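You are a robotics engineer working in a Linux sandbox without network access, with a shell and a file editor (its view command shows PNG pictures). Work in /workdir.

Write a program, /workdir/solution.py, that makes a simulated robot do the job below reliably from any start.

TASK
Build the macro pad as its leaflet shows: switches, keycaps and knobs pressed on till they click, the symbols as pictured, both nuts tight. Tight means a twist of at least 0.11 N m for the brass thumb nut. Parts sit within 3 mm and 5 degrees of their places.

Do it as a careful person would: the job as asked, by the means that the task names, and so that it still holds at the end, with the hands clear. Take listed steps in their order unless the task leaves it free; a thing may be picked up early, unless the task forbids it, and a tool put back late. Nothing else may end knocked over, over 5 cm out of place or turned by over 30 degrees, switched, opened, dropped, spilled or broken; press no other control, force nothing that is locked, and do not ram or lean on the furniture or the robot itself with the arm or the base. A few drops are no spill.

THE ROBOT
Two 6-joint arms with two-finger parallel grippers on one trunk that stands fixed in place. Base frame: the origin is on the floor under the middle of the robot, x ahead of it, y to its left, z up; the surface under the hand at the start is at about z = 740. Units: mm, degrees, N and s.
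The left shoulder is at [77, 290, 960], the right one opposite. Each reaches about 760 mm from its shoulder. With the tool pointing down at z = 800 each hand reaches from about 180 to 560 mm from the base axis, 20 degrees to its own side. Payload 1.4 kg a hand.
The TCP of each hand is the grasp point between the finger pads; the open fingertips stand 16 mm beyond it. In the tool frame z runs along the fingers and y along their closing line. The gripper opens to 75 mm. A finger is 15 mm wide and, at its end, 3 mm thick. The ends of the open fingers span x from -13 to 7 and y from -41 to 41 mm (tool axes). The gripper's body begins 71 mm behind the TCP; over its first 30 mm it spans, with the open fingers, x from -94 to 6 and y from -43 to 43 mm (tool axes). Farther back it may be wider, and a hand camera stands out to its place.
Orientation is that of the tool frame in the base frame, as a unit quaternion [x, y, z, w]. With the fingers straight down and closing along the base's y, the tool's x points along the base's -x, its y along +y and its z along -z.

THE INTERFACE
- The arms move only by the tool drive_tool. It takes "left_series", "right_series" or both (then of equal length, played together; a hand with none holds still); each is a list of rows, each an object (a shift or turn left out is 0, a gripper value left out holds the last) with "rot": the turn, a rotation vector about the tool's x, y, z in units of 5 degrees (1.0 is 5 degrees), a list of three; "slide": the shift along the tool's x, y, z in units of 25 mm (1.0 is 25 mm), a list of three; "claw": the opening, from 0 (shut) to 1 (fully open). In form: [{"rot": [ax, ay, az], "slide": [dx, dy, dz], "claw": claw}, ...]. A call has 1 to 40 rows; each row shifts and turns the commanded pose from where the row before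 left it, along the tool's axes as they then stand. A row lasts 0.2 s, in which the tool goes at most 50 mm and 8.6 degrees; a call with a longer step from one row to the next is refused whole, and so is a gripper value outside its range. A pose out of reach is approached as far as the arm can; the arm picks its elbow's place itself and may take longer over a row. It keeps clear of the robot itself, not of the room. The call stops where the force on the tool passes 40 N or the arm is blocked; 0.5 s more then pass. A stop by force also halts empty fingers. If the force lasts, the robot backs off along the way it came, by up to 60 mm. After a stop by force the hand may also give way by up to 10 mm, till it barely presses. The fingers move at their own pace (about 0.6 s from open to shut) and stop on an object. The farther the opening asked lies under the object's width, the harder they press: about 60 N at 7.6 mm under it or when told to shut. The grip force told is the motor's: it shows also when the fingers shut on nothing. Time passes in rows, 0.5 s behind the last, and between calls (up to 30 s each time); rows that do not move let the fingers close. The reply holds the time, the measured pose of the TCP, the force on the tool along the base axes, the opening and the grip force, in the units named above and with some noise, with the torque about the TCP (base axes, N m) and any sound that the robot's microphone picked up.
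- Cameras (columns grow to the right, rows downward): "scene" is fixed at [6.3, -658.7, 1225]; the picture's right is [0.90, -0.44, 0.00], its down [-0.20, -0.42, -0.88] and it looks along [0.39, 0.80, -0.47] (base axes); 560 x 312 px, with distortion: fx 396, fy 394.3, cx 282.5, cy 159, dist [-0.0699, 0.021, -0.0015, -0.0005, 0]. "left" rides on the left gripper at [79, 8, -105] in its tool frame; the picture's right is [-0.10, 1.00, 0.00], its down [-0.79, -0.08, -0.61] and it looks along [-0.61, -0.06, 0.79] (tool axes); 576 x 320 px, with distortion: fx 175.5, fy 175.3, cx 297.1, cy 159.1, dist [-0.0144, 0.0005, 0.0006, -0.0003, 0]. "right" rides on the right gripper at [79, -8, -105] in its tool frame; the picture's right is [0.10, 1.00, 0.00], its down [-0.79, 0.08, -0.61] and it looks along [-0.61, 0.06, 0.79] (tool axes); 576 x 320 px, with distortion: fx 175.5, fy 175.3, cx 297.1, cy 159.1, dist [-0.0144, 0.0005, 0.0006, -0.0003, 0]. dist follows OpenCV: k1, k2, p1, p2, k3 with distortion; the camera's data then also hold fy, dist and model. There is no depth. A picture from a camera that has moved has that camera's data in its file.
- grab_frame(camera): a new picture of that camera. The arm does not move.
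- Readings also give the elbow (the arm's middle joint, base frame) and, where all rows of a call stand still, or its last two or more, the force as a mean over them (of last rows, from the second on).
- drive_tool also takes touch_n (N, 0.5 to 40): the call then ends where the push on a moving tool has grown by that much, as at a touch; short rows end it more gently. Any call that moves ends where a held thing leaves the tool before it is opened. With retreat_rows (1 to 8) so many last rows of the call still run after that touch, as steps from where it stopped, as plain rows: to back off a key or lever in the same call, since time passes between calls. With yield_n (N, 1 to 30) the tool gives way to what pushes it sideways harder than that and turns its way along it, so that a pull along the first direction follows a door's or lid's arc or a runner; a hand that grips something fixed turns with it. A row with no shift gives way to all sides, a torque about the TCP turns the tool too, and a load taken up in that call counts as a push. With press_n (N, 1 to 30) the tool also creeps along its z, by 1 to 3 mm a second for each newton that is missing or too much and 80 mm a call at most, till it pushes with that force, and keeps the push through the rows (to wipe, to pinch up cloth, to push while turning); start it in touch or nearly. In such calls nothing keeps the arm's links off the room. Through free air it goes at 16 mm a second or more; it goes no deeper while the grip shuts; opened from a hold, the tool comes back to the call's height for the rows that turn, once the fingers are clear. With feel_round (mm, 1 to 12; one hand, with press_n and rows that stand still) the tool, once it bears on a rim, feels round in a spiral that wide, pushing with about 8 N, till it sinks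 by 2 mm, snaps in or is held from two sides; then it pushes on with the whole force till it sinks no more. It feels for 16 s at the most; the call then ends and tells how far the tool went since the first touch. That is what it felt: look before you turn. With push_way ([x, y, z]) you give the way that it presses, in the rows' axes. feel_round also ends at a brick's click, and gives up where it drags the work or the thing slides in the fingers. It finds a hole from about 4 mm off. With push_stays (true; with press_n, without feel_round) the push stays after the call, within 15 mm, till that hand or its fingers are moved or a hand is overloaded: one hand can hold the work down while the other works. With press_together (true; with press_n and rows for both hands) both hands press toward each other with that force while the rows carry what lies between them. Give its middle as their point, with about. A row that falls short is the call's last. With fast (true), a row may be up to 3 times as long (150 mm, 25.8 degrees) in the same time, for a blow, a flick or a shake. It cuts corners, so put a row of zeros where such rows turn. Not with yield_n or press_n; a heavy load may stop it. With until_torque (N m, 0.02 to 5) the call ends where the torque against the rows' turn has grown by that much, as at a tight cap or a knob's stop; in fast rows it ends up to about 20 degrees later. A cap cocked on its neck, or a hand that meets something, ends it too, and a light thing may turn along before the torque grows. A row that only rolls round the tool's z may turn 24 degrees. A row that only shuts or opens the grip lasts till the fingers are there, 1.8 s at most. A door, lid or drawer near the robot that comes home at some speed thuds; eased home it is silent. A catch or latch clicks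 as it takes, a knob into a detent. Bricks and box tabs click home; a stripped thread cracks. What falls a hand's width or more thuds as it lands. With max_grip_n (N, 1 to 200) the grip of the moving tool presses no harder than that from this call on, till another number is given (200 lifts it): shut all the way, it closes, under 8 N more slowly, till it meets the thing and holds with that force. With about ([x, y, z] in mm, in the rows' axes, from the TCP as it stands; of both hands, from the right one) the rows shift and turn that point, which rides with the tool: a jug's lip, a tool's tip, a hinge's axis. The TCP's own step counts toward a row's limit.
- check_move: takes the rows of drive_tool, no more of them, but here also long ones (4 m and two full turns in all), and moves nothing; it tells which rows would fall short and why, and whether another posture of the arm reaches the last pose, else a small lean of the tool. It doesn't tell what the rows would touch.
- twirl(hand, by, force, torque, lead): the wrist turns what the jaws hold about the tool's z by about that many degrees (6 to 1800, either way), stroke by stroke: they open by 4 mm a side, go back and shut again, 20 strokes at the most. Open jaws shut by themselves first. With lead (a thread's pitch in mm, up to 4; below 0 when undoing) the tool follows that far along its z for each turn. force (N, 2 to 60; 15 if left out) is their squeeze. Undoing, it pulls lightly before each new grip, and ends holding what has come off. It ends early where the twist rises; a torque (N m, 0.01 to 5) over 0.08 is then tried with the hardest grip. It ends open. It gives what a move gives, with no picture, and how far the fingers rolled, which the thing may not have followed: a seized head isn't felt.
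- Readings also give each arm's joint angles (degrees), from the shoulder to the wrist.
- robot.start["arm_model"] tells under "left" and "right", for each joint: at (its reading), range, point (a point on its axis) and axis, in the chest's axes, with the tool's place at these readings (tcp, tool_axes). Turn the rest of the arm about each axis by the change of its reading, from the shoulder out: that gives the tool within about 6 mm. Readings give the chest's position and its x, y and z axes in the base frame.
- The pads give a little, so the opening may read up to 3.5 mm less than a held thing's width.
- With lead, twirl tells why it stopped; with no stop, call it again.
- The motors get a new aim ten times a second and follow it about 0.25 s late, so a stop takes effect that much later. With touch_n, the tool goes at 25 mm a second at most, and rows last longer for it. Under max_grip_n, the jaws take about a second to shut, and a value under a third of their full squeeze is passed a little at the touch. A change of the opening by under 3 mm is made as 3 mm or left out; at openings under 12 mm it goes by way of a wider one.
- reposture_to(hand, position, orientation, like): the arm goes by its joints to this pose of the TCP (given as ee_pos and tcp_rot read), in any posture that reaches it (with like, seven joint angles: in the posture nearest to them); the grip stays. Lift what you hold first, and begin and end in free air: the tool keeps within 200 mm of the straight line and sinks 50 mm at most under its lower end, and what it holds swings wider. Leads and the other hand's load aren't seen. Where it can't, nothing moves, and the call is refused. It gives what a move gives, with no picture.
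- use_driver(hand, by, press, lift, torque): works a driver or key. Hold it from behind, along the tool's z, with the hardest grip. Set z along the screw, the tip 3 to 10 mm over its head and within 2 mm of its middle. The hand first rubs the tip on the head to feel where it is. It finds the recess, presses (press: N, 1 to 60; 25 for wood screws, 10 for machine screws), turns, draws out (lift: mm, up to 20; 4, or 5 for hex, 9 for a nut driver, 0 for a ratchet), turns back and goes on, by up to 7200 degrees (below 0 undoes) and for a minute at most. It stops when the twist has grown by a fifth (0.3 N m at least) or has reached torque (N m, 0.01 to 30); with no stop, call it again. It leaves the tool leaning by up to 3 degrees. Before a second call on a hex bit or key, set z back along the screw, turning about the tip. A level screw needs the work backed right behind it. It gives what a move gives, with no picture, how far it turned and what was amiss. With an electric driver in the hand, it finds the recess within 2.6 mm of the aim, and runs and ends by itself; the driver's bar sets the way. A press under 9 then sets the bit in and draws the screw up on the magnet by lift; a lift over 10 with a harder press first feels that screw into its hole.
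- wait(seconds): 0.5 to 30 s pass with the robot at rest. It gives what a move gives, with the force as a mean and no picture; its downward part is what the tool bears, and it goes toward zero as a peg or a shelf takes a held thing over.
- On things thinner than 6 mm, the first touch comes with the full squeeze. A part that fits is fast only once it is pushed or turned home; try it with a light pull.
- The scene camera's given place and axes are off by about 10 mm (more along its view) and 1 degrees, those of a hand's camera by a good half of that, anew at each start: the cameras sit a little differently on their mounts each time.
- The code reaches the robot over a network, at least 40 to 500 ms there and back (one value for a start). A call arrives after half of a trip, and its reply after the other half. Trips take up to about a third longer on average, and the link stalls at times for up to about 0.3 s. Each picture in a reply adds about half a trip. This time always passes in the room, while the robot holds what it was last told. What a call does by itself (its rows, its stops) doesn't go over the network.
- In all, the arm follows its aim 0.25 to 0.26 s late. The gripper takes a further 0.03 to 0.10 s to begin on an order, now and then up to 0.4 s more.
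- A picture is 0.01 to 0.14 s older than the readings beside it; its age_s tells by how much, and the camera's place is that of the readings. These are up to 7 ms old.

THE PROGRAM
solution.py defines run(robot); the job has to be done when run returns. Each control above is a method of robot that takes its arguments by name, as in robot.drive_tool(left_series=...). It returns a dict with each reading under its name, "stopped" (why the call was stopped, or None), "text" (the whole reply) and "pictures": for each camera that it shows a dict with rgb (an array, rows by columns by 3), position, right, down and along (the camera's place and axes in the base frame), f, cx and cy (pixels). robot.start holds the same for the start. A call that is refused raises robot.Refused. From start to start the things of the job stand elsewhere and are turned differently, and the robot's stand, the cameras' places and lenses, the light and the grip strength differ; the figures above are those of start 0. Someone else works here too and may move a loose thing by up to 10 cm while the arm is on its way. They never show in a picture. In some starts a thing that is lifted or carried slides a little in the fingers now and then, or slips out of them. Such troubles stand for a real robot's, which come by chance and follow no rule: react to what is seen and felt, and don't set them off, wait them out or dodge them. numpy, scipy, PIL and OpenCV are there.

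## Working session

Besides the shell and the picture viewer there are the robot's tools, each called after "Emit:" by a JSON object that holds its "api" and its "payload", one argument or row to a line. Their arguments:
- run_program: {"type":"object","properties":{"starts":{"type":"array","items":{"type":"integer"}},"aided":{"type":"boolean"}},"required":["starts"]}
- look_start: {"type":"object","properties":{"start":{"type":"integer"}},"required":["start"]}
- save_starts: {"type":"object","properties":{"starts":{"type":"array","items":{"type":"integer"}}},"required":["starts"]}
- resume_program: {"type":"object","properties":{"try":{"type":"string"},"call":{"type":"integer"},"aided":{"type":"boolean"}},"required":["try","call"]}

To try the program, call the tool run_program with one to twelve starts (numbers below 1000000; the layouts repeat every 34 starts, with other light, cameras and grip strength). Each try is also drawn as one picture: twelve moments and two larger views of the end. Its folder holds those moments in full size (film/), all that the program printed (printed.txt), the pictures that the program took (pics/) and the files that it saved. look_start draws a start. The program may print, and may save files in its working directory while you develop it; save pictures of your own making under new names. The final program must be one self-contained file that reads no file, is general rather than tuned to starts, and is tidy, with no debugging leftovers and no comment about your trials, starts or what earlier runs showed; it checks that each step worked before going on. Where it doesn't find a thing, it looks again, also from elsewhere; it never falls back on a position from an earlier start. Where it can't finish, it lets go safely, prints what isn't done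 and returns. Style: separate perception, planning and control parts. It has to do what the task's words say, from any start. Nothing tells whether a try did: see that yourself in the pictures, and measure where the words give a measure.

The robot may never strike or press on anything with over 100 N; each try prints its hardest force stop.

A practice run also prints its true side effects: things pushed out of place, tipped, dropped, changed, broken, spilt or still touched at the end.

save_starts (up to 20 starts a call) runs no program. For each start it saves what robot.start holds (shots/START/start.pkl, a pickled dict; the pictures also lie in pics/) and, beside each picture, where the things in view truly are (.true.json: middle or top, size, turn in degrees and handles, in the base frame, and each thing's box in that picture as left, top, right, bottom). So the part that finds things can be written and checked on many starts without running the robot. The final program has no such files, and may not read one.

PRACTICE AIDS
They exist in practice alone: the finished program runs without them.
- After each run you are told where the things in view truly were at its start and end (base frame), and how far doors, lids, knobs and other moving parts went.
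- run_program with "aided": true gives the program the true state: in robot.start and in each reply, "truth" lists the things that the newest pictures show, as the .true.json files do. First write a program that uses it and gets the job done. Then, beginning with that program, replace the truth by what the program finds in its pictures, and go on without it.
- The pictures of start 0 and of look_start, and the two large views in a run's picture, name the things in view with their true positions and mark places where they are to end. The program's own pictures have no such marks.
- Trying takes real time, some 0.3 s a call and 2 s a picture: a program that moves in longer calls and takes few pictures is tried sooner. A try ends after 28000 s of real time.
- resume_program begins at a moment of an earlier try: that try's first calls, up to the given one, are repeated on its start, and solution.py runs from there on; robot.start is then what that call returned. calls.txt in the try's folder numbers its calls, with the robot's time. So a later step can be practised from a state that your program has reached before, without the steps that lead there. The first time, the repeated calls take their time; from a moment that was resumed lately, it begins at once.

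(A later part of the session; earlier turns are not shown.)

Emit:
{"api": "run_program", "payload": {
  "starts": [22],
  "aided": true
}}

```text
start 22: the program ran to its end; ended at 314 s after 338 calls; force stops 0; side effects: none; picture: runs/015_start22/film.png
truly, at the start (base frame, mm): wooden top frame middle [365.0, 30.0, 765.0], turned -90.0 degrees; key switch middle [588.0, 254.0, 748.0], turned -147.0 degrees; key switch middle [306.0, 208.0, 760.0], turned 151.0 degrees; key switch middle [437.0, 236.0, 764.0], turned 134.0 degrees; key switch middle [397.0, 230.0, 760.0], turned -113.0 degrees; key switch middle [446.0, 378.0, 748.0], turned -138.0 degrees; brass thumb nut middle [267.0, 238.0, 747.0], turned 161.0 degrees; brass thumb nut middle [341.0, 316.0, 759.0], turned -147.0 degrees; white keycap middle [612.0, -206.0, 746.0], turned -179.0 degrees; green keycap middle [592.0, 38.0, 746.0], turned 49.0 degrees; red keycap middle [267.0, -276.0, 746.0], turned 30.0 degrees; blue keycap middle [660.0, -238.0, 746.0], turned -36.0 degrees; yellow keycap middle [305.0, -324.0, 746.0], turned 60.0 degrees; encoder knob middle [293.0, 66.0, 748.0], turned 105.0 degrees; encoder knob middle [294.0, -224.0, 748.0], turned 104.0 degrees; macro pad board middle [425.0, 30.0, 751.0], turned -90.0 degrees
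truly, at the end (base frame, mm): wooden top frame middle [367.0, 30.0, 765.0], turned -90.0 degrees; key switch middle [471.0, 97.0, 774.0], turned 93.0 degrees; key switch middle [473.0, 59.0, 775.0], turned 93.0 degrees; key switch middle [472.0, 78.0, 774.0], turned -177.0 degrees; key switch middle [473.0, 87.0, 787.0], turned -171.0 degrees; brass thumb nut middle [267.0, 238.0, 747.0], turned 161.0 degrees; brass thumb nut middle [342.0, 316.0, 759.0], turned -147.0 degrees; white keycap middle [612.0, -206.0, 746.0], turned -179.0 degrees; green keycap middle [592.0, 38.0, 746.0], turned 49.0 degrees; red keycap middle [267.0, -276.0, 746.0], turned 30.0 degrees; blue keycap middle [660.0, -238.0, 746.0], turned -36.0 degrees; yellow keycap middle [305.0, -324.0, 746.0], turned 60.0 degrees; encoder knob middle [293.0, 66.0, 748.0], turned 105.0 degrees; encoder knob middle [294.0, -224.0, 748.0], turned 104.0 degrees; macro pad case middle [475.0, 15.0, 770.0], turned -87.0 degrees; macro pad board middle [425.0, 30.0, 751.0], turned -90.0 degrees
3] F [-1.5  1.   5. ] op 14.7 []
    8 [ 3.44  0.27  4.72 -0.36 -0.58  0.05] F [ 0.7 -0.7  6.7] op 14.7 []
    11 [ 2.2  -1.08  3.82 -0.39 -0.61  0.04] F [ 1.  -1.4  9.1] op 14.9 []
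    14 [ 0.75 -1.23  0.52 -0.42 -0.05  0.06] F [-3.9  1.5 11.7] op 14.9 []
    18 [ 0.36 -1.53 -0.55 -0.52  0.15  0.08] F [-1.1 -0.6 17.1] op 14.9 []
    22 [-0.75 -2.64 -0.84 -0.54  0.27 -0.03] F [ 2.8 -1.3 18.4] op 14.9 []
    26 [ 1.72 -0.28  0.53 -0.6   0.22  0.08] F [ 1.6 -0.7 21.9] op 14.9 []
    eased [ 3.05 -0.27  5.35 -0.32 -0.16  0.13] F [-8.   4.4 -0.3] op 14.9 []
{'name': 'key switch', 'centre': [481.0, 92.0, 778.0], 'size': [16.0, 16.0, 16.0], 'yaw': -180.0, 'tilt': 29, 'foot_top_z': [767.0, 789.0], 'p': array([56., 62., 26.])}
picked key switch [ 12. 206.  12.] hold [ 2.23  0.   22.38] 14.6 14.6 []
    above [ 3.37  2.04  6.88 -0.62 -0.67 -0.34] F [ 4.  -3.  -1.1] op 14.6 []
checkpoint s2 219
, -0.001, 0.001]
right_contact_force: [-0.9, 0.5, 1.6]
right_mean force: [0.37, -0.09, 0.07]
right_wrist_torque: [0.0, 0.02, 0.01]
right_opening: 75.0
right_grip_force: 0.1
right_joint angles: [-25.1, 1.1, 0.0, 106.5, 72.2, 90.1, -5.0]
right_elbow: [82.9, -311.0, 1224.0]
left joints allow a turn about the tool's z of: [50.0, -190.0]
the left tool went since the first touch: [2.2, -1.4, -4.4]
chest position: [-0.2, 0.0, 959.9]
chest axes: [[1.0, 0.0, 0.0002], [0.0, 1.0, 0.0], [-0.0002, 0.0, 1.0]]
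    felt [11.97 -3.15  0.3  -3.11 -5.41 -0.45] F [-4.7  0.9 10. ] op 15.0 ['the left tool went since the first touch: [2.2, -1.4, -4.4]']
{'name': 'key switch', 'centre': [481.0, 73.0, 778.0], 'size': [16.0, 16.0, 16.0], 'yaw': 90.0, 'tilt': 27, 'foot_top_z': [767.0, 788.0], 'p': array([56., 43., 26.])}
picked key switch [ 21. 348.  -4.] hold [-8.53  0.   20.81] 14.9 14.9 []
    above [-7.13 25.48 11.07  5.64  2.46  0.23] F [-1.2  3.6  3. ] op 14.7 []
checkpoint s3 326
    1 [-8.56 24.82 10.21  5.8   2.28  0.22] F [ 6.9 -1.4  5.5] op 14.7 []
    2 [-8.72 24.68  9.9   5.76  2.25  0.24] F [-0.1  3.9  6.6] op 14.7 []
    3 [-8.81 24.71  8.95  5.8   2.19  0.19] F [ 4.5 -1.   8.1] op 14.7 ['heard: snap']
    4 [-7.4  26.28  9.65  5.74  2.27  0.26] F [-1.6  3.8  6.7] op 14.7 []
    6 [-8.36 24.73 10.23  5.74  2.01  0.18] F [ 4.9 -0.4 10.6] op 14.7 []
    eased [-8.36 25.    9.79  5.79  2.09  0.2 ] F [-1.5  4.3  6. ] op 14.7 []
{'name': 'key switch', 'centre': [473.0, 59.0, 775.0], 'size': [16.0, 16.0, 16.0], 'yaw': 93.0, 'tilt': 0, 'foot_top_z': [767.0, 784.0], 'p': array([48., 29., 23.])}
```

```bash
cd /workdir && cut -c1-330 $(ls -d runs/* | tail -1)/printed.txt
```

```text
picked key switch [-119.  178.    8.] hold [ 2.22  0.   20.8 ] 15.0 15.0 []
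    above [ 1.13  2.14  5.97 -0.31  0.04  0.07] F [ 1.7 -0.4  0.4] op 15.0 []
checkpoint s0 56
    1 [-0.45 -0.15  5.55 -0.22 -0.07 -0.12] F [-3.1  2.1  1.6] op 15.0 []
    2 [-0.39  0.4   4.92 -0.17 -0.06 -0.08] F [-6.8  2.7  3.8] op 15.0 []
    3 [-0.56  1.03  4.22 -0.12 -0.05 -0.04] F [-5.5  3.4  5.2] op 15.0 []
    4 [ 1.06  1.86  5.08 -0.14 -0.14 -0.06] F [1.  0.1 6.5] op 15.0 []
    6 [-0.94 -0.46  3.91 -0.03 -0.23 -0.24] F [-4.4  2.1  7.3] op 14.6 []
    8 [ 0.57  1.68  3.97 -0.16 -0.07 -0.1 ] F [-1.6 -0.3  8.2] op 14.6 []
    11 [-0.22  1.27  2.48 -0.13  0.03 -0.04] F [-3.7  2.6 12.9] op 14.6 []
    14 [-2.23 -1.48 -0.26 -0.09  0.18 -0.3 ] F [-1.2  0.1 15. ] op 15.0 []
    18 [-2.66 -1.34 -0.64 -0.11  0.36 -0.28] F [-3.2  2.3 19.3] op 15.0 []
    22 [-2.77 -1.35 -1.45 -0.04  0.69 -0.25] F [-4.3  2.3 22.2] op 15.0 []
    26 [-0.49  1.14  0.85 -0.06  0.71 -0.09] F [-1.7  1.2 26.2] op 15.0 []
    eased [ 1.62  1.41  4.93  0.3  -0.56 -0.04] F [ 3.4 -2.7  4.1] op 15.0 []
{'name': 'key switch', 'centre': [479.0, 112.0, 777.0], 'size': [16.0, 16.0, 16.0], 'yaw': 90.0, 'tilt': 25, 'foot_top_z': [767.0, 788.0], 'p': array([54., 82., 25.])}
picked key switch [-28. 200.   8.] hold [ 2.32  0.   20.79] 14.7 14.7 []
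    above [ 2.15  1.96  7.24  0.14 -0.03  0.05] F [-1.2 -0.8 -1.4] op 14.7 []
checkpoint s1 152
    1 [ 1.54  1.9   4.71  0.2  -0.27  0.13] F [-4.7  1.3 -0.8] op 14.7 []
    2 [ 0.9   1.35  5.2   0.07 -0.1   0.12] F [-0.8  1.4  1.2] op 14.7 []
    3 [ 2.66 -1.17  4.48 -0.25 -0.7  -0.03] F [ 6.  -3.5  0.9] op 14.7 []
    4 [ 3.68  0.62  4.71 -0.4  -0.56  0.13] F [ 3.9 -3.4  3.2] op 14.7 []
    6 [ 2.35 -1.35  4.83 -0.37 -0.68  0.03] F [-1.5  1.   5. ] op 14.7 []
    8 [ 3.44  0.27  4.72 -0.36 -0.58  0.05] F [ 0.7 -0.7  6.7] op 14.7 []
    11 [ 2.2  -1.08  3.82 -0.39 -0.61  0.04] F [ 1.  -1.4  9.1] op 14.9 []
    14 [ 0.75 -1.23  0.52 -0.42 -0.05  0.06] F [-3.9  1.5 11.7] op 14.9 []
    18 [ 0.36 -1.53 -0.55 -0.52  0.15  0.08] F [-1.1 -0.6 17.1] op 14.9 []
    22 [-0.75 -2.64 -0.84 -0.54  0.27 -0.03] F [ 2.8 -1.3 18.4] op 14.9 []
    26 [ 1.72 -0.28  0.53 -0.6   0.22  0.08] F [ 1.6 -0.7 21.9] op 14.9 []
    eased [ 3.05 -0.27  5.35 -0.32 -0.16  0.13] F [-8.   4.4 -0.3] op 14.9 []
{'name': 'key switch', 'centre': [481.0, 92.0, 778.0], 'size': [16.0, 16.0, 16.0], 'yaw': -180.0, 'tilt': 29, 'foot_top_z': [767.0, 789.0], 'p': array([56., 62., 26.])}
picked key switch [ 12. 206.  12.] hold [ 2.23  0.   22.38] 14.6 14.6 []
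    above [ 3.37  2.04  6.88 -0.62 -0.67 -0.34] F [ 4.  -3.  -1.1] op 14.6 []
checkpoint s2 219
, -0.001, 0.001]
right_contact_force: [-0.9, 0.5, 1.6]
right_mean force: [0.37, -0.09, 0.07]
right_wrist_torque: [0.0, 0.02, 0.01]
right_opening: 75.0
right_grip_force: 0.1
right_joint angles: [-25.1, 1.1, 0.0, 106.5, 72.2, 90.1, -5.0]
right_elbow: [82.9, -311.0, 1224.0]
left joints allow a turn about the tool's z of: [50.0, -190.0]
the left tool went since the first touch: [2.2, -1.4, -4.4]
chest position: [-0.2, 0.0, 959.9]
chest axes: [[1.0, 0.0, 0.0002], [0.0, 1.0, 0.0], [-0.0002, 0.0, 1.0]]
    felt [11.97 -3.15  0.3  -3.11 -5.41 -0.45] F [-4.7  0.9 10. ] op 15.0 ['the left tool went since the first touch: [2.2, -1.4, -4.4]']
{'name': 'key switch', 'centre': [481.0, 73.0, 778.0], 'size': [16.0, 16.0, 16.0], 'yaw': 90.0, 'tilt': 27, 'foot_top_z': [767.0, 788.0], 'p': array([56., 43., 26.])}
picked key switch [ 21. 348.  -4.] hold [-8.53  0.   20.81] 14.9 14.9 []
    above [-7.13 25.48 11.07  5.64  2.46  0.23] F [-1.2  3.6  3. ] op 14.7 []
checkpoint s3 326
    1 [-8.56 24.82 10.21  5.8   2.28  0.22] F [ 6.9 -1.4  5.5] op 14.7 []
    2 [-8.72 24.68  9.9   5.76  2.25  0.24] F [-0.1  3.9  6.6] op 14.7 []
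    3 [-8.81 24.71  8.95  5.8   2.19  0.19] F [ 4.5 -1.   8.1] op 14.7 ['heard: snap']
    4 [-7.4  26.28  9.65  5.74  2.27  0.26] F [-1.6  3.8  6.7] op 14.7 []
    6 [-8.36 24.73 10.23  5.74  2.01  0.18] F [ 4.9 -0.4 10.6] op 14.7 []
    eased [-8.36 25.    9.79  5.79  2.09  0.2 ] F [-1.5  4.3  6. ] op 14.7 []
{'name': 'key switch', 'centre': [473.0, 59.0, 775.0], 'size': [16.0, 16.0, 16.0], 'yaw': 93.0, 'tilt': 0, 'foot_top_z': [767.0, 784.0], 'p': array([48., 29., 23.])}
```

```bash
cd /workdir; ls; ls src dev runs; wc -l src/*.py dev/*.py; cat src/a_geometry.py
```

```text
__pycache__
dev
mont.py
pics
runs
shots
solution.py
src
start0
tr.py
up.py
v
dev:
007_start0.pkl
007_start0_q.pkl
007_start3.pkl
__pycache__
cams.pkl
cams2.pkl
ex.py
exp0.py
f1.pkl
f1.py
f2.py
f3.py
f4.py
kin0.py
lib.py
m1.py
m2.py
m3.py
old_geometry.py
plot.py
r1.py
s1.py
s2.pkl
s2.py
t1.py
t2.py
t3.py
vis0.py

runs:
002_start1
004_start0
005_start0
006_start0
007_start0
007_start3
008_start0
008_start3
009_start0
009_start3
010_start0
011_start0
012_start0
013_start0
013_start3
014_start22
015_start22

src:
a_geometry.py
b_models.py
c_tracking.py
e_estimation.py
h_arm.py
i_cell.py
  182 src/a_geometry.py
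   26 src/b_models.py
  330 src/c_tracking.py
   92 src/e_estimation.py
  172 src/h_arm.py
   61 src/i_cell.py
   63 dev/ex.py
   36 dev/exp0.py
   13 dev/f1.py
   38 dev/f2.py
   13 dev/f3.py
   20 dev/f4.py
   52 dev/kin0.py
   13 dev/lib.py
   21 dev/m1.py
   28 dev/m2.py
   16 dev/m3.py
  145 dev/old_geometry.py
   16 dev/plot.py
   21 dev/r1.py
   14 dev/s1.py
   16 dev/s2.py
   24 dev/t1.py
   33 dev/t2.py
   25 dev/t3.py
   51 dev/vis0.py
 1521 total
import cv2
import numpy as np
from scipy.spatial.transform import Rotation

# =============================================================================
# Geometry
# =============================================================================
UP = np.array([0.0, 0.0, 1.0])
HANDS = ("left", "right")


def unit(v):
    v = np.asarray(v, float)
    return v / np.maximum(np.linalg.norm(v, axis=-1, keepdims=True), 1e-12)


def turn(axis, angle):
    """Rotation matrix about a unit axis, angle in radians."""
    x, y, z = axis
    c, s = np.cos(angle), np.sin(angle)
    k = 1 - c
    return np.array([[c + x * x * k, x * y * k - z * s, x * z * k + y * s],
                     [y * x * k + z * s, c + y * y * k, y * z * k - x * s],
                     [z * x * k - y * s, z * y * k + x * s, c + z * z * k]])


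def exp_rot(w):
    return cv2.Rodrigues(np.asarray(w, float))[0]


def log_rot(R):
    w = 0.5 * np.array([R[2, 1] - R[1, 2], R[0, 2] - R[2, 0], R[1, 0] - R[0, 1]])
    s, c = np.linalg.norm(w), 0.5 * (np.trace(R) - 1)
    if c < -0.99:
        return Rotation.from_matrix(R).as_rotvec()
    return w * (np.arctan2(s, c) / s) if s > 1e-12 else w


def rot_x(deg):
    return turn((1, 0, 0), np.radians(deg))


def rot_y(deg):
    return turn((0, 1, 0), np.radians(deg))


def rot_z(deg):
    return turn((0, 0, 1), np.radians(deg))


def pose(R=np.eye(3), p=(0, 0, 0)):
    T = np.eye(4)
    T[:3, :3], T[:3, 3] = R, p
    return T


def inverse(T):
    return pose(T[:3, :3].T, -T[:3, :3].T @ T[:3, 3])


def apply(T, points):
    return np.asarray(points, float) @ T[:3, :3].T + T[:3, 3]


def shifted(T, d):
    return pose(T[:3, :3], T[:3, 3] + d)


def raised(T, height):
    return shifted(T, height * UP)


def nudged(T, x):
    """T shifted by x[:3] and turned about its own origin by x[3:], both in the outer axes."""
    return pose(exp_rot(x[3:6]) @ T[:3, :3], T[:3, 3] + x[:3])


def difference(A, B):
    """The nudge that takes pose A to pose B."""
    return np.r_[B[:3, 3] - A[:3, 3], log_rot(B[:3, :3] @ A[:3, :3].T)]


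def carry(offset):
    """Turns a small nudge of one point of a rigid body into that of the point at this offset."""
    G = np.eye(6)
    G[:3, 3:] = np.cross(np.eye(3), offset).T
    return G


def yaw_of(T):
    return np.degrees(np.arctan2(T[1, 0], T[0, 0]))


def tilt_of(T):
    """Angle between the z axis of T and the vertical, in degrees."""
    return np.degrees(np.arccos(np.clip(T[2, 2], -1, 1)))


def wrap(deg, period=360):
    return (deg + period / 2) % period - period / 2


def tool_down(yaw=0.0, lean=0.0):
    """Tool axes pointing down; a positive lean lowers the camera's side of the hand."""
    return rot_z(yaw) @ rot_y(-lean) @ np.diag([-1.0, 1.0, -1.0])


class Kinematics:
    """One arm's six joints, from the model that the robot gives at the start."""
    JOINTS = [0, 1, 3, 4, 5, 6]

    def __init__(self, start, hand):
        model = start["arm_model"][hand]
        chest = pose(np.array(start["chest axes"], float).T, start["chest position"])
        self.zero = np.radians(model["at"])[self.JOINTS]
        self.low, self.high = np.radians(model["range"])[self.JOINTS].T
        self.points = apply(chest, np.array(model["point"])[self.JOINTS])
        self.axes = unit(np.array(model["axis"])[self.JOINTS] @ chest[:3, :3].T)
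        axes = Rotation.from_matrix(chest[:3, :3] @ np.array(model["tool_axes"]).T).as_matrix()
        self.tool = pose(axes, apply(chest, model["tcp"]))
        wrist = self.points[4] + self.axes[4] * ((self.points[5] - self.points[4]) @ self.axes[4])
        outward = unit(np.cross(self.axes[1], UP))
        self.wrist = apply(inverse(self.tool), wrist)
        self.links = self._flat(np.diff(np.vstack([self.points[:4], wrist]), axis=0), outward)
        self.swing = self._flat(self.axes[4], outward)
        self.offsets = self.zero - self._angles(self.tool[:3, :3], self.tool[:3, 3])[0]

    def chain(self, q):
        """Tool pose, and the axis and a point of every joint."""
        R, p, axes, points = np.eye(3), np.zeros(3), [], []
        for axis, point, angle in zip(self.axes, self.points, q - self.zero):
            axes.append(R @ axis)
            points.append(R @ point + p)
            R = R @ turn(axis, angle)
            p = points[-1] - R @ point
        return pose(R, p) @ self.tool, np.array(axes), np.array(points)

    def forward(self, q):
        return self.chain(q)[0]

    def jacobian(self, q):
        T, a, points = self.chain(q)
        r = T[:3, 3] - points
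        swing = a[:, [1, 2, 0]] * r[:, [2, 0, 1]] - a[:, [2, 0, 1]] * r[:, [1, 2, 0]]
        return T, np.vstack([swing.T, a.T])

    def _flat(self, v, outward):
        """A vector in the arm's upright plane as a complex number."""
        return (v * outward).sum(-1) + 1j * v[..., 2]

    def _angles(self, R, p):
        """The joint angles but for a constant each, in closed form, and the elbow's cosine."""
        wrist = R @ self.wrist + p - self.points[0]
        outward = unit(wrist * (1, 1, 0))
        side = np.cross(UP, outward)
        roll = R @ (self.axes[5] @ self.tool[:3, :3])
        swing = unit(np.cross(side, roll)) * np.sign(np.cross(self.axes[1], self.axes[5]) @ self.axes[4])
        pitch = self._flat(swing, outward) / self.swing
        span = self._flat(wrist, outward) - self.links[0] - self.links[3] * pitch
        upper, lower = np.abs(self.links[1:3])
        cosine = (np.abs(span) ** 2 - upper ** 2 - lower ** 2) / (2 * upper * lower)
        elbow = np.arccos(np.clip(cosine, -1, 1))
        shoulder = -np.angle(span) - np.angle(upper + lower * np.exp(1j * elbow))

        def between(a, b, axis):
            return np.arctan2((np.cross(a, b) * axis).sum(-1), (a * b).sum(-1))

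        return np.stack([np.arctan2(outward[..., 1], outward[..., 0]) * self.axes[0, 2], shoulder, elbow,
                         -np.angle(pitch) - shoulder - elbow, between(side, roll, swing),
                         between(swing, R[..., 0], roll)], -1), cosine

    def solve(self, T):
        """Joint angles for one tool pose or a stack of them; out of reach, the elbow's is overstretched."""
        q, cosine = self._angles(T[..., :3, :3], T[..., :3, 3])
        q[..., 2] -= np.maximum(cosine - 1, 0)
        middle = (self.low + self.high) / 2
        return middle + wrap(q + self.offsets - middle, 2 * np.pi)

    def margin(self, q):
        """How far (degrees) the joints stay from their limits and the elbow from being stretched."""
        limits = np.minimum(q - self.low, self.high - q).min(-1)
        return np.degrees(np.minimum(limits, q[..., 2] - self.offsets[2] - 0.2))
```

```bash
cd /workdir; cat src/b_models.py src/c_tracking.py
```

```text
# =============================================================================
# What the things look like (mm). The world frame lies in the middle of the
# board's top: x toward the leaflet, y along the board to the left, z up.
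# =============================================================================
TABLE_Z = -12.0
BOARD = np.array([120.0, 300.0])          # half sizes
MAT = np.array([114.0, 294.0])
PADS = [(75, 275), (75, 225), (75, 175), (10, 250), (10, 200)]
PAD_HALF, PAD_HEIGHT = 7.0, 3.0
RAILS_Y = (-85.0, 85.0)

# The case's frame lies in the middle of its top, the wooden frame's in the middle of its underside.
PLATE = np.array([28.0, 133.0])
CASE_HEIGHT, FRAME_HEIGHT, RAIL_HEIGHT = 19.0, 6.0, 10.0
SOCKETS_Y = 44.0 + 19.05 * np.array([2, 1, 0, -1, -2])
SOCKET_HALF = 7.2
SHAFTS_Y, SHAFT_HEIGHT = (-35.0, -75.0), 18.0
STUDS_Y, STUD_HEIGHT = (118.0, -118.0), 18.0
WINDOW_Y, WINDOW = 44.0, np.array([10.0, 48.1])

# A finger in the tool frame: its flat front, then (z, x of its back edge, thickness) from the tip upward.
FINGER_FRONT, FINGER_TIP, WIDEST = 7.0, 16.0, 75.0
FINGER = np.array([(16, -4, 2.85), (-12, -25, 7.7), (-47.6, -45, 21.9), (-62, -52, 25)])
PALM = np.array([(-94, -47, -135), (8, 47, -62)], float)


# =============================================================================
# Perception: pictures, and the poses of the large things from their edges
# =============================================================================
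class Picture:
    """A hand camera's picture, with its lens and its pose in the world."""

    def __init__(self, data):
        self.rgb = np.asarray(data["rgb"], np.float32)
        self.height, self.width = self.rgb.shape[:2]
        self.K = np.array([[data["f"], 0, data["cx"]], [0, data.get("fy", data["f"]), data["cy"]], [0, 0, 1]])
        self.dist = np.array(data.get("dist", np.zeros(5)), float)
        axes = np.array([data["right"], data["down"], data["along"]]).T
        self.reported = pose(Rotation.from_matrix(axes).as_matrix(), data["position"])
        self.pose = self.reported
        self.hidden = np.zeros((self.height, self.width), np.uint8)

    @property
    def eye(self):
        return self.pose[:3, 3]

    def local(self, points):
        return (np.asarray(points, float) - self.eye) @ self.pose[:3, :3]

    def project(self, points):
        return self.project_local(self.local(points))

    def project_local(self, X):
        depth = np.maximum(X[..., 2], 1.0)
        x, y = X[..., 0] / depth, X[..., 1] / depth
        k1, k2, p1, p2 = self.dist[:4]
        r = np.minimum(x * x + y * y, 6.0)
        gain = 1 + k1 * r + k2 * r * r
        near = r < 6
        u = x * gain + near * (2 * p1 * x * y + p2 * (r + 2 * x * x))
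        v = y * gain + near * (p1 * (r + 2 * y * y) + 2 * p2 * x * y)
        return np.stack([self.K[0, 0] * u + self.K[0, 2], self.K[1, 1] * v + self.K[1, 2]], -1)

    def rays(self, uv):
        xy = cv2.undistortPoints(np.array(uv, float).reshape(-1, 1, 2), self.K, self.dist).reshape(-1, 2)
        return np.c_[xy, np.ones(len(xy))] @ self.pose[:3, :3].T

    def on_level(self, uv, z):
        """Where the rays through these pixels meet the level z."""
        rays = self.rays(uv)
        return self.eye + rays * ((z - self.eye[2]) / np.minimum(rays[:, 2:], -1e-3))

    def sample(self, uv, image=None):
        uv = uv.astype(np.float32)
        return cv2.remap(self.rgb if image is None else image, uv[..., 0], uv[..., 1], cv2.INTER_LINEAR,
                         borderMode=cv2.BORDER_REPLICATE)

    def outline(self, points):
        return cv2.convexHull(self.project(points).astype(np.float32))[:, 0]

    def hide(self, points, margin=2):
        """Marks the convex hull of the points as covered."""
        outline = [np.rint(np.clip(self.outline(points), -5000, 5000) * 8).astype(np.int32)]
        cv2.fillPoly(self.hidden, outline, 1, shift=3)
        cv2.polylines(self.hidden, outline, True, 1, 2 * margin, shift=3)

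    def shows(self, uv):
        """Which pixels lie in the picture and off the robot's own hand."""
        uv = np.clip(uv, -9, 9999).astype(np.float32)
        flat = uv.reshape(-1, uv.shape[-2], 2)
        blocked = cv2.remap(self.hidden, flat[..., 0], flat[..., 1], cv2.INTER_NEAREST, borderValue=1)
        return blocked.reshape(uv.shape[:-1]) == 0


OUTLINE, CREASE, LINE = range(3)
WARM = np.array([1.0, 0.0, -1.0])
BRIGHT = np.array([1.0, 1.0, 1.0]) / 3
BLUISH = np.array([0.0, -0.5, 1.5])


def edge(a, b, face, other, contrast, kind=OUTLINE, spacing=4.0):
    """Samples along an edge between two faces, one to a row. `contrast` weighs the colours so that
    the step from outside to inside comes to about 1 or more, as a share of the brightness."""
    a, b = np.array(a, float), np.array(b, float)
    count = max(2, round(np.linalg.norm(b - a) / spacing))
    points = a + np.outer((np.arange(count) + 0.5) / count, b - a)
    return np.c_[points, np.tile(np.r_[unit(b - a), face, other, contrast, kind], (count, 1))]


def rim(middle, half, z, face, contrast, kind=OUTLINE, hole=False, spacing=4.0, trim=0.0):
    """The four edges round a level rectangle, or round a rectangular hole."""
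    rows = []
    for side in np.array([[1, 0, 0], [0, 1, 0], [-1, 0, 0], [0, -1, 0]], float):
        along = np.cross(UP, side)
        size = np.r_[half, 0]
        centre, reach = np.r_[middle, z] + side * size, along * (size - trim)
        rows.append(edge(centre - reach, centre + reach, face, -side if hole else side, contrast, kind, spacing))
    return np.vstack(rows)


def round_hole(y, radius, z, contrast):
    angles = np.linspace(0, 2 * np.pi, int(radius * 3) + 3, endpoint=False)
    out = np.c_[np.cos(angles), np.sin(angles), 0 * angles]
    same = np.ones((len(out), 1))
    return np.c_[out * radius + (0, y, z), np.cross(UP, out), same * UP, -out, same * contrast, same * CREASE]


def board_edges():
    rows = [rim((0, 0), MAT, 0, UP, -WARM / 0.25, CREASE, spacing=5)]
    for x in np.arange(-106, 100, 20.0):
        rows.append(edge((x, -286, 0), (x, 274, 0), UP, (1, 0, 0), BRIGHT / 0.03, LINE, 10))
    for y in np.arange(-286, 280, 20.0):
        rows.append(edge((-106, y, 0), (94, y, 0), UP, (0, 1, 0), BRIGHT / 0.03, LINE, 10))
    for pad in PADS:
        rows += [rim(pad, (PAD_HALF, PAD_HALF), z, face, -BRIGHT / 0.4, trim=1)
                 for z, face in ((PAD_HEIGHT, UP), (0, -UP))]
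    return np.vstack(rows)


def case_edges(open_sockets=range(5), bare=True):
    rows = [rim((0, 0), PLATE, -CASE_HEIGHT, -UP, -BRIGHT / 0.35, spacing=3)]
    if bare:
        rows.append(rim((0, 0), PLATE, 0, UP, -BRIGHT / 0.35, spacing=3))
        rows += [rim((0, SOCKETS_Y[i]), (SOCKET_HALF, SOCKET_HALF), 0, UP, BLUISH / 0.4, CREASE, True, 3, 1)
                 for i in open_sockets]
    return np.vstack(rows)


def frame_edges(loose=True):
    rows = [rim((0, 0), PLATE, z, face, WARM / 0.5, spacing=3, trim=4) for z, face in ((FRAME_HEIGHT, UP), (0, -UP))]
    rows.append(rim((0, WINDOW_Y), WINDOW, FRAME_HEIGHT, UP, WARM / 0.5, hole=True, spacing=3, trim=1))
    if loose:
        rows += [round_hole(y, 3.0, FRAME_HEIGHT, WARM / 0.6) for y in STUDS_Y]
        rows += [round_hole(y, 6.2, FRAME_HEIGHT, WARM / 0.6) for y in SHAFTS_Y]
    return np.vstack(rows)


def finger_edges(opening):
    rows, dark, front = [], -BRIGHT / 0.5, (1, 0, 0)
    for side in (-1, 1):
        outer = [(FINGER_FRONT, side * (opening / 2 + thick), z) for z, _, thick in FINGER]
        inner = [(FINGER_FRONT, side * opening / 2, z) for z, _, _ in FINGER]
        back = [(x, side * opening / 2, z) for z, x, _ in FINGER]
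        inward = (0, -side, 0)
        rows += [edge(outer[0], outer[1], front, unit((0, side, 0.17)), dark, spacing=2),
                 edge(outer[1], outer[2], front, unit((0, side, 0.4)), dark, spacing=2)[:10],
                 edge(inner[0], inner[1], front, inward, dark, spacing=2),
                 edge(inner[0], back[0], inward, UP, dark, spacing=2)[1:],
                 edge(back[0], back[1], inward, (-0.8, 0, 0.6), dark, spacing=2)]
    return np.vstack(rows)


def corners(low, high):
    return np.array(np.meshgrid(*zip(low, high))).reshape(3, -1).T.astype(float)


def hand_hulls(opening):
    """The fingers and the palm as convex sets of points in the tool frame."""
    hulls = [corners(*PALM), corners((-52, -opening / 2 - 26, -80), (8, opening / 2 + 26, -58))]
    for side in (-1, 1):
        rings = [corners((x, side * opening / 2, z), (FINGER_FRONT, side * (opening / 2 + thick), z))
                 for z, x, thick in FINGER]
        hulls += [np.vstack(pair) for pair in zip(rings, rings[1:])]
    return hulls


def box(T, low, high):
    """A box as its middle's pose and its half sizes."""
    low, high = np.array(low, float), np.array(high, float)
    return T @ pose(p=(low + high) / 2), (high - low) / 2


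def frame_boxes():
    """The wooden frame as four boxes round its window."""
    (x, y), (a, b) = PLATE, WINDOW
    spans = [(-x, -y, -a, y), (a, -y, x, y), (-a, -y, a, WINDOW_Y - b), (-a, WINDOW_Y + b, a, y)]
    return [box(np.eye(4), (x0, y0, 0), (x1, y1, FRAME_HEIGHT)) for x0, y0, x1, y1 in spans]


def behind(eye, points, boxes):
    """Which points are hidden from the eye by one of the boxes."""
    hidden = np.zeros(len(points), bool)
    for T, half in boxes:
        start = (eye - T[:3, 3]) @ T[:3, :3]
        ray = (points - eye) @ T[:3, :3] + 1e-9
        a, b = (-half - start) / ray, (half - start) / ray
        enter, leave = np.minimum(a, b).max(1), np.maximum(a, b).min(1)
        hidden |= (enter < leave) & (leave > 0) & (enter < 1)
    return hidden


def spread(shift, turn_deg):
    """Covariance of a pose from its spread in mm and degrees (one value, or one for each axis)."""
    return np.diag(np.r_[np.broadcast_to(shift, 3), np.radians(np.broadcast_to(turn_deg, 3))] ** 2 + 1e-12)


class Body:
    """A rigid thing that is followed by its edges; without a covariance it stands fixed."""

    def __init__(self, edges, T=np.eye(4), covariance=None, boxes=()):
        self.edges, self.pose, self.covariance, self.boxes = edges, T, covariance, boxes
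        self.seen = self.found = 0

    def solids(self):
        return [(self.pose @ T, half) for T, half in self.boxes]


class EdgeFit:
    """Moves the camera and the free bodies till their edges lie on those of the picture."""
    STEP = 0.5

    def __init__(self, picture, covariance, bodies, screens=()):
        self.picture, self.bodies, self.screens = picture, bodies, list(screens)
        self.free = [picture] + [body for body in bodies if body.covariance is not None]
        self.first = [thing.pose for thing in self.free]
        self.prior = np.zeros((6 * len(self.free),) * 2)
        for i, block in enumerate([covariance] + [body.covariance for body in self.free[1:]]):
            self.prior[6 * i:6 * i + 6, 6 * i:6 * i + 6] = block
        self.root = np.linalg.cholesky(self.prior)
        self.x = np.zeros(len(self.prior))
        self.covariance = self.prior

    def _set(self, x):
        self.x = x
        for thing, first, step in zip(self.free, self.first, (self.root @ x).reshape(-1, 6)):
            thing.pose = nudged(first, step)

    def _look(self, reach, lines):
        """For every visible sample: how the picture answers along its normal, and its Jacobian."""
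        picture = self.picture
        owner = np.concatenate([np.full(len(body.edges), i) for i, body in enumerate(self.bodies)])
        rows = np.vstack([np.c_[apply(body.pose, body.edges[:, :3]),
                                (body.edges[:, 3:12].reshape(-1, 3) @ body.pose[:3, :3].T).reshape(-1, 9),
                                body.edges[:, 12:]] for body in self.bodies])
        X, kind = rows[:, :3], rows[:, 15]
        view = unit(picture.eye - X)
        front, other = (view * rows[:, 6:9]).sum(1), (view * rows[:, 9:12]).sum(1)
        local = picture.local(X)
        keep = np.where(kind == OUTLINE, front * other < 0, front > 0.15) & (local[:, 2] > 20)
        keep &= (kind != LINE) | (lines & (front * picture.K[0, 0] > 0.45 * local[:, 2]))
        keep[keep] = picture.shows(picture.project_local(local[keep])[None])[0] if keep.any() else []
        outward = np.where(kind[:, None] == OUTLINE, rows[:, 6:9] + rows[:, 9:12], rows[:, 9:12])
        boxes = self.screens + [solid for body in self.bodies for solid in body.solids()]
        keep[keep] = ~behind(picture.eye, X[keep] + 0.8 * outward[keep] + 0.2 * view[keep], boxes)
        rows, X, kind, local, owner, outward = (a[keep] for a in (rows, X, kind, local, owner, outward))
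        if not len(rows):
            return None

        uv = picture.project_local(local)
        tangent = unit(picture.project(X + 0.5 * rows[:, 3:6]) - uv)
        normal = tangent[:, ::-1] * (1, -1)
        normal *= np.sign(((picture.project(X + outward) - uv) * normal).sum(1))[:, None]
        offsets = np.arange(-reach - 2, reach + 2.1, self.STEP)
        path = uv[:, None] + normal[:, None] * offsets[:, None]
        width = np.where(kind == LINE, 2.5, 1.0)[:, None, None] * tangent[:, None]
        colours = sum(picture.sample(path + k * width) for k in (-1, -0.5, 0, 0.5, 1)) / 5
        value = np.einsum("ijk,ik->ij", colours, rows[:, 12:15])
        light = colours.mean(2)
        light = (light[:, :-8] + light[:, 8:]) / 2 + 10
        step = value[:, 2:-6] - value[:, 6:-2]
        ridge = value[:, 4:-4] - (value[:, :-8] + value[:, 8:]) / 2
        answer = np.where(kind[:, None] == LINE, ridge, step)
        clear = picture.shows(path)
        answer *= clear[:, :-8] & clear[:, 8:]

        pull = np.c_[normal, -(normal * local[:, :2]).sum(1) / local[:, 2]] * picture.K[0, 0] / local[:, 2:]
        pull = pull @ picture.pose[:3, :3].T
        J = np.zeros((len(X), len(self.x)))
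        J[:, :6] = -np.c_[pull, np.cross(X - picture.eye, pull)]
        for i, body in enumerate(self.free[1:], 1):
            own = owner == self.bodies.index(body)
            J[own, 6 * i:6 * i + 6] = np.c_[pull, np.cross(X - body.pose[:3, 3], pull)][own]
        return offsets[4:-4], answer, answer / light, J @ self.root, kind, owner

    def search(self, reach):
        """Finds the best match within the priors, from far off, by ever narrower random trials."""
        seen = self._look(reach, False)
        if seen is None:
            return
        offsets, _, strength, J, _, _ = seen
        strength, J = strength[::2], J[::2]
        score = np.clip(strength - 0.2, 0, 0.8).astype(np.float32)
        random = np.random.default_rng(0)
        mean, root = self.x, 1.3 * np.eye(len(self.x))
        for blur in reach / self.STEP * 0.3 * 0.72 ** np.arange(7):
            width = 2 * int(blur) + 1
            soft = cv2.blur(cv2.dilate(score, np.ones((1, width))), (width, 1), borderType=cv2.BORDER_CONSTANT)
            trials = mean + random.standard_normal((500, len(mean))) @ root.T
            index = np.rint(((trials - self.x) @ J.T - offsets[0]) / self.STEP).astype(int)
            total = soft[np.arange(len(J)), np.clip(index, 0, len(offsets) - 1)].sum(1) - 0.5 * (trials ** 2).sum(1)
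            best = trials[np.argsort(-total)[:40]]
            mean = best.mean(0)
            root = np.linalg.cholesky(0.75 * np.cov(best.T) + 0.25 * root @ root.T)
        self._set(mean)

    def refine(self, reach, lines=False):
        """Robust least squares on the nearest edges."""
        seen = self._look(reach, lines)
        if seen is None:
            return
        offsets, answer, strength, J, kind, owner = seen
        peak = (answer[:, 1:-1] >= answer[:, :-2]) & (answer[:, 1:-1] > answer[:, 2:])
        peak &= (answer[:, :-2] > 0) & (answer[:, 2:] > 0) & (strength[:, 1:-1] > 0.35)
        merit = peak * np.minimum(strength[:, 1:-1], 1.5) * np.exp(-0.5 * (offsets[1:-1] / (0.7 * reach)) ** 2)
        at, each = merit.argmax(1) + 1, np.arange(len(J))
        left, top, right = (answer[each, at + k] for k in (-1, 0, 1))
        miss = offsets[at] + self.STEP * 0.5 * (left - right) / np.minimum(left - 2 * top + right, -1e-6)
        trust = peak.any(1) * np.minimum(strength[each, at], 1) / np.where(kind == LINE, 0.9, 0.7) ** 2
        step = np.zeros(len(self.x))
        for scale in np.geomspace(max(reach / 2, 0.4), max(reach / 6, 0.4), 5):
            weight = trust / (1 + ((miss - J @ step) / scale) ** 2) ** 2
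            normal = (J.T * weight) @ J + np.eye(len(step))
            step = np.linalg.solve(normal, (J.T * weight) @ miss - self.x)
        self.covariance = self.root @ np.linalg.solve(normal, self.root.T)
        good = (trust > 0) & (np.abs(miss - J @ step) < 0.8)
        for i, body in enumerate(self.bodies):
            own = (owner == i) & (kind != LINE)
            body.seen, body.found = own.sum(), (own & good).sum()
        self._set(self.x + step)

    def run(self, reach):
        while reach > 5:
            self.search(reach)
            reach /= 2.5
        for reach, lines in ((4, False), (2.5, False), (2, True), (1.5, True)):
            self.refine(reach, lines)
        return self

    def block(self, thing):
        i = 6 * self.free.index(thing)
        return self.covariance[i:i + 6, i:i + 6]

    def share_found(self):
        return sum(body.found for body in self.bodies) / (sum(body.seen for body in self.bodies) + 10)
```

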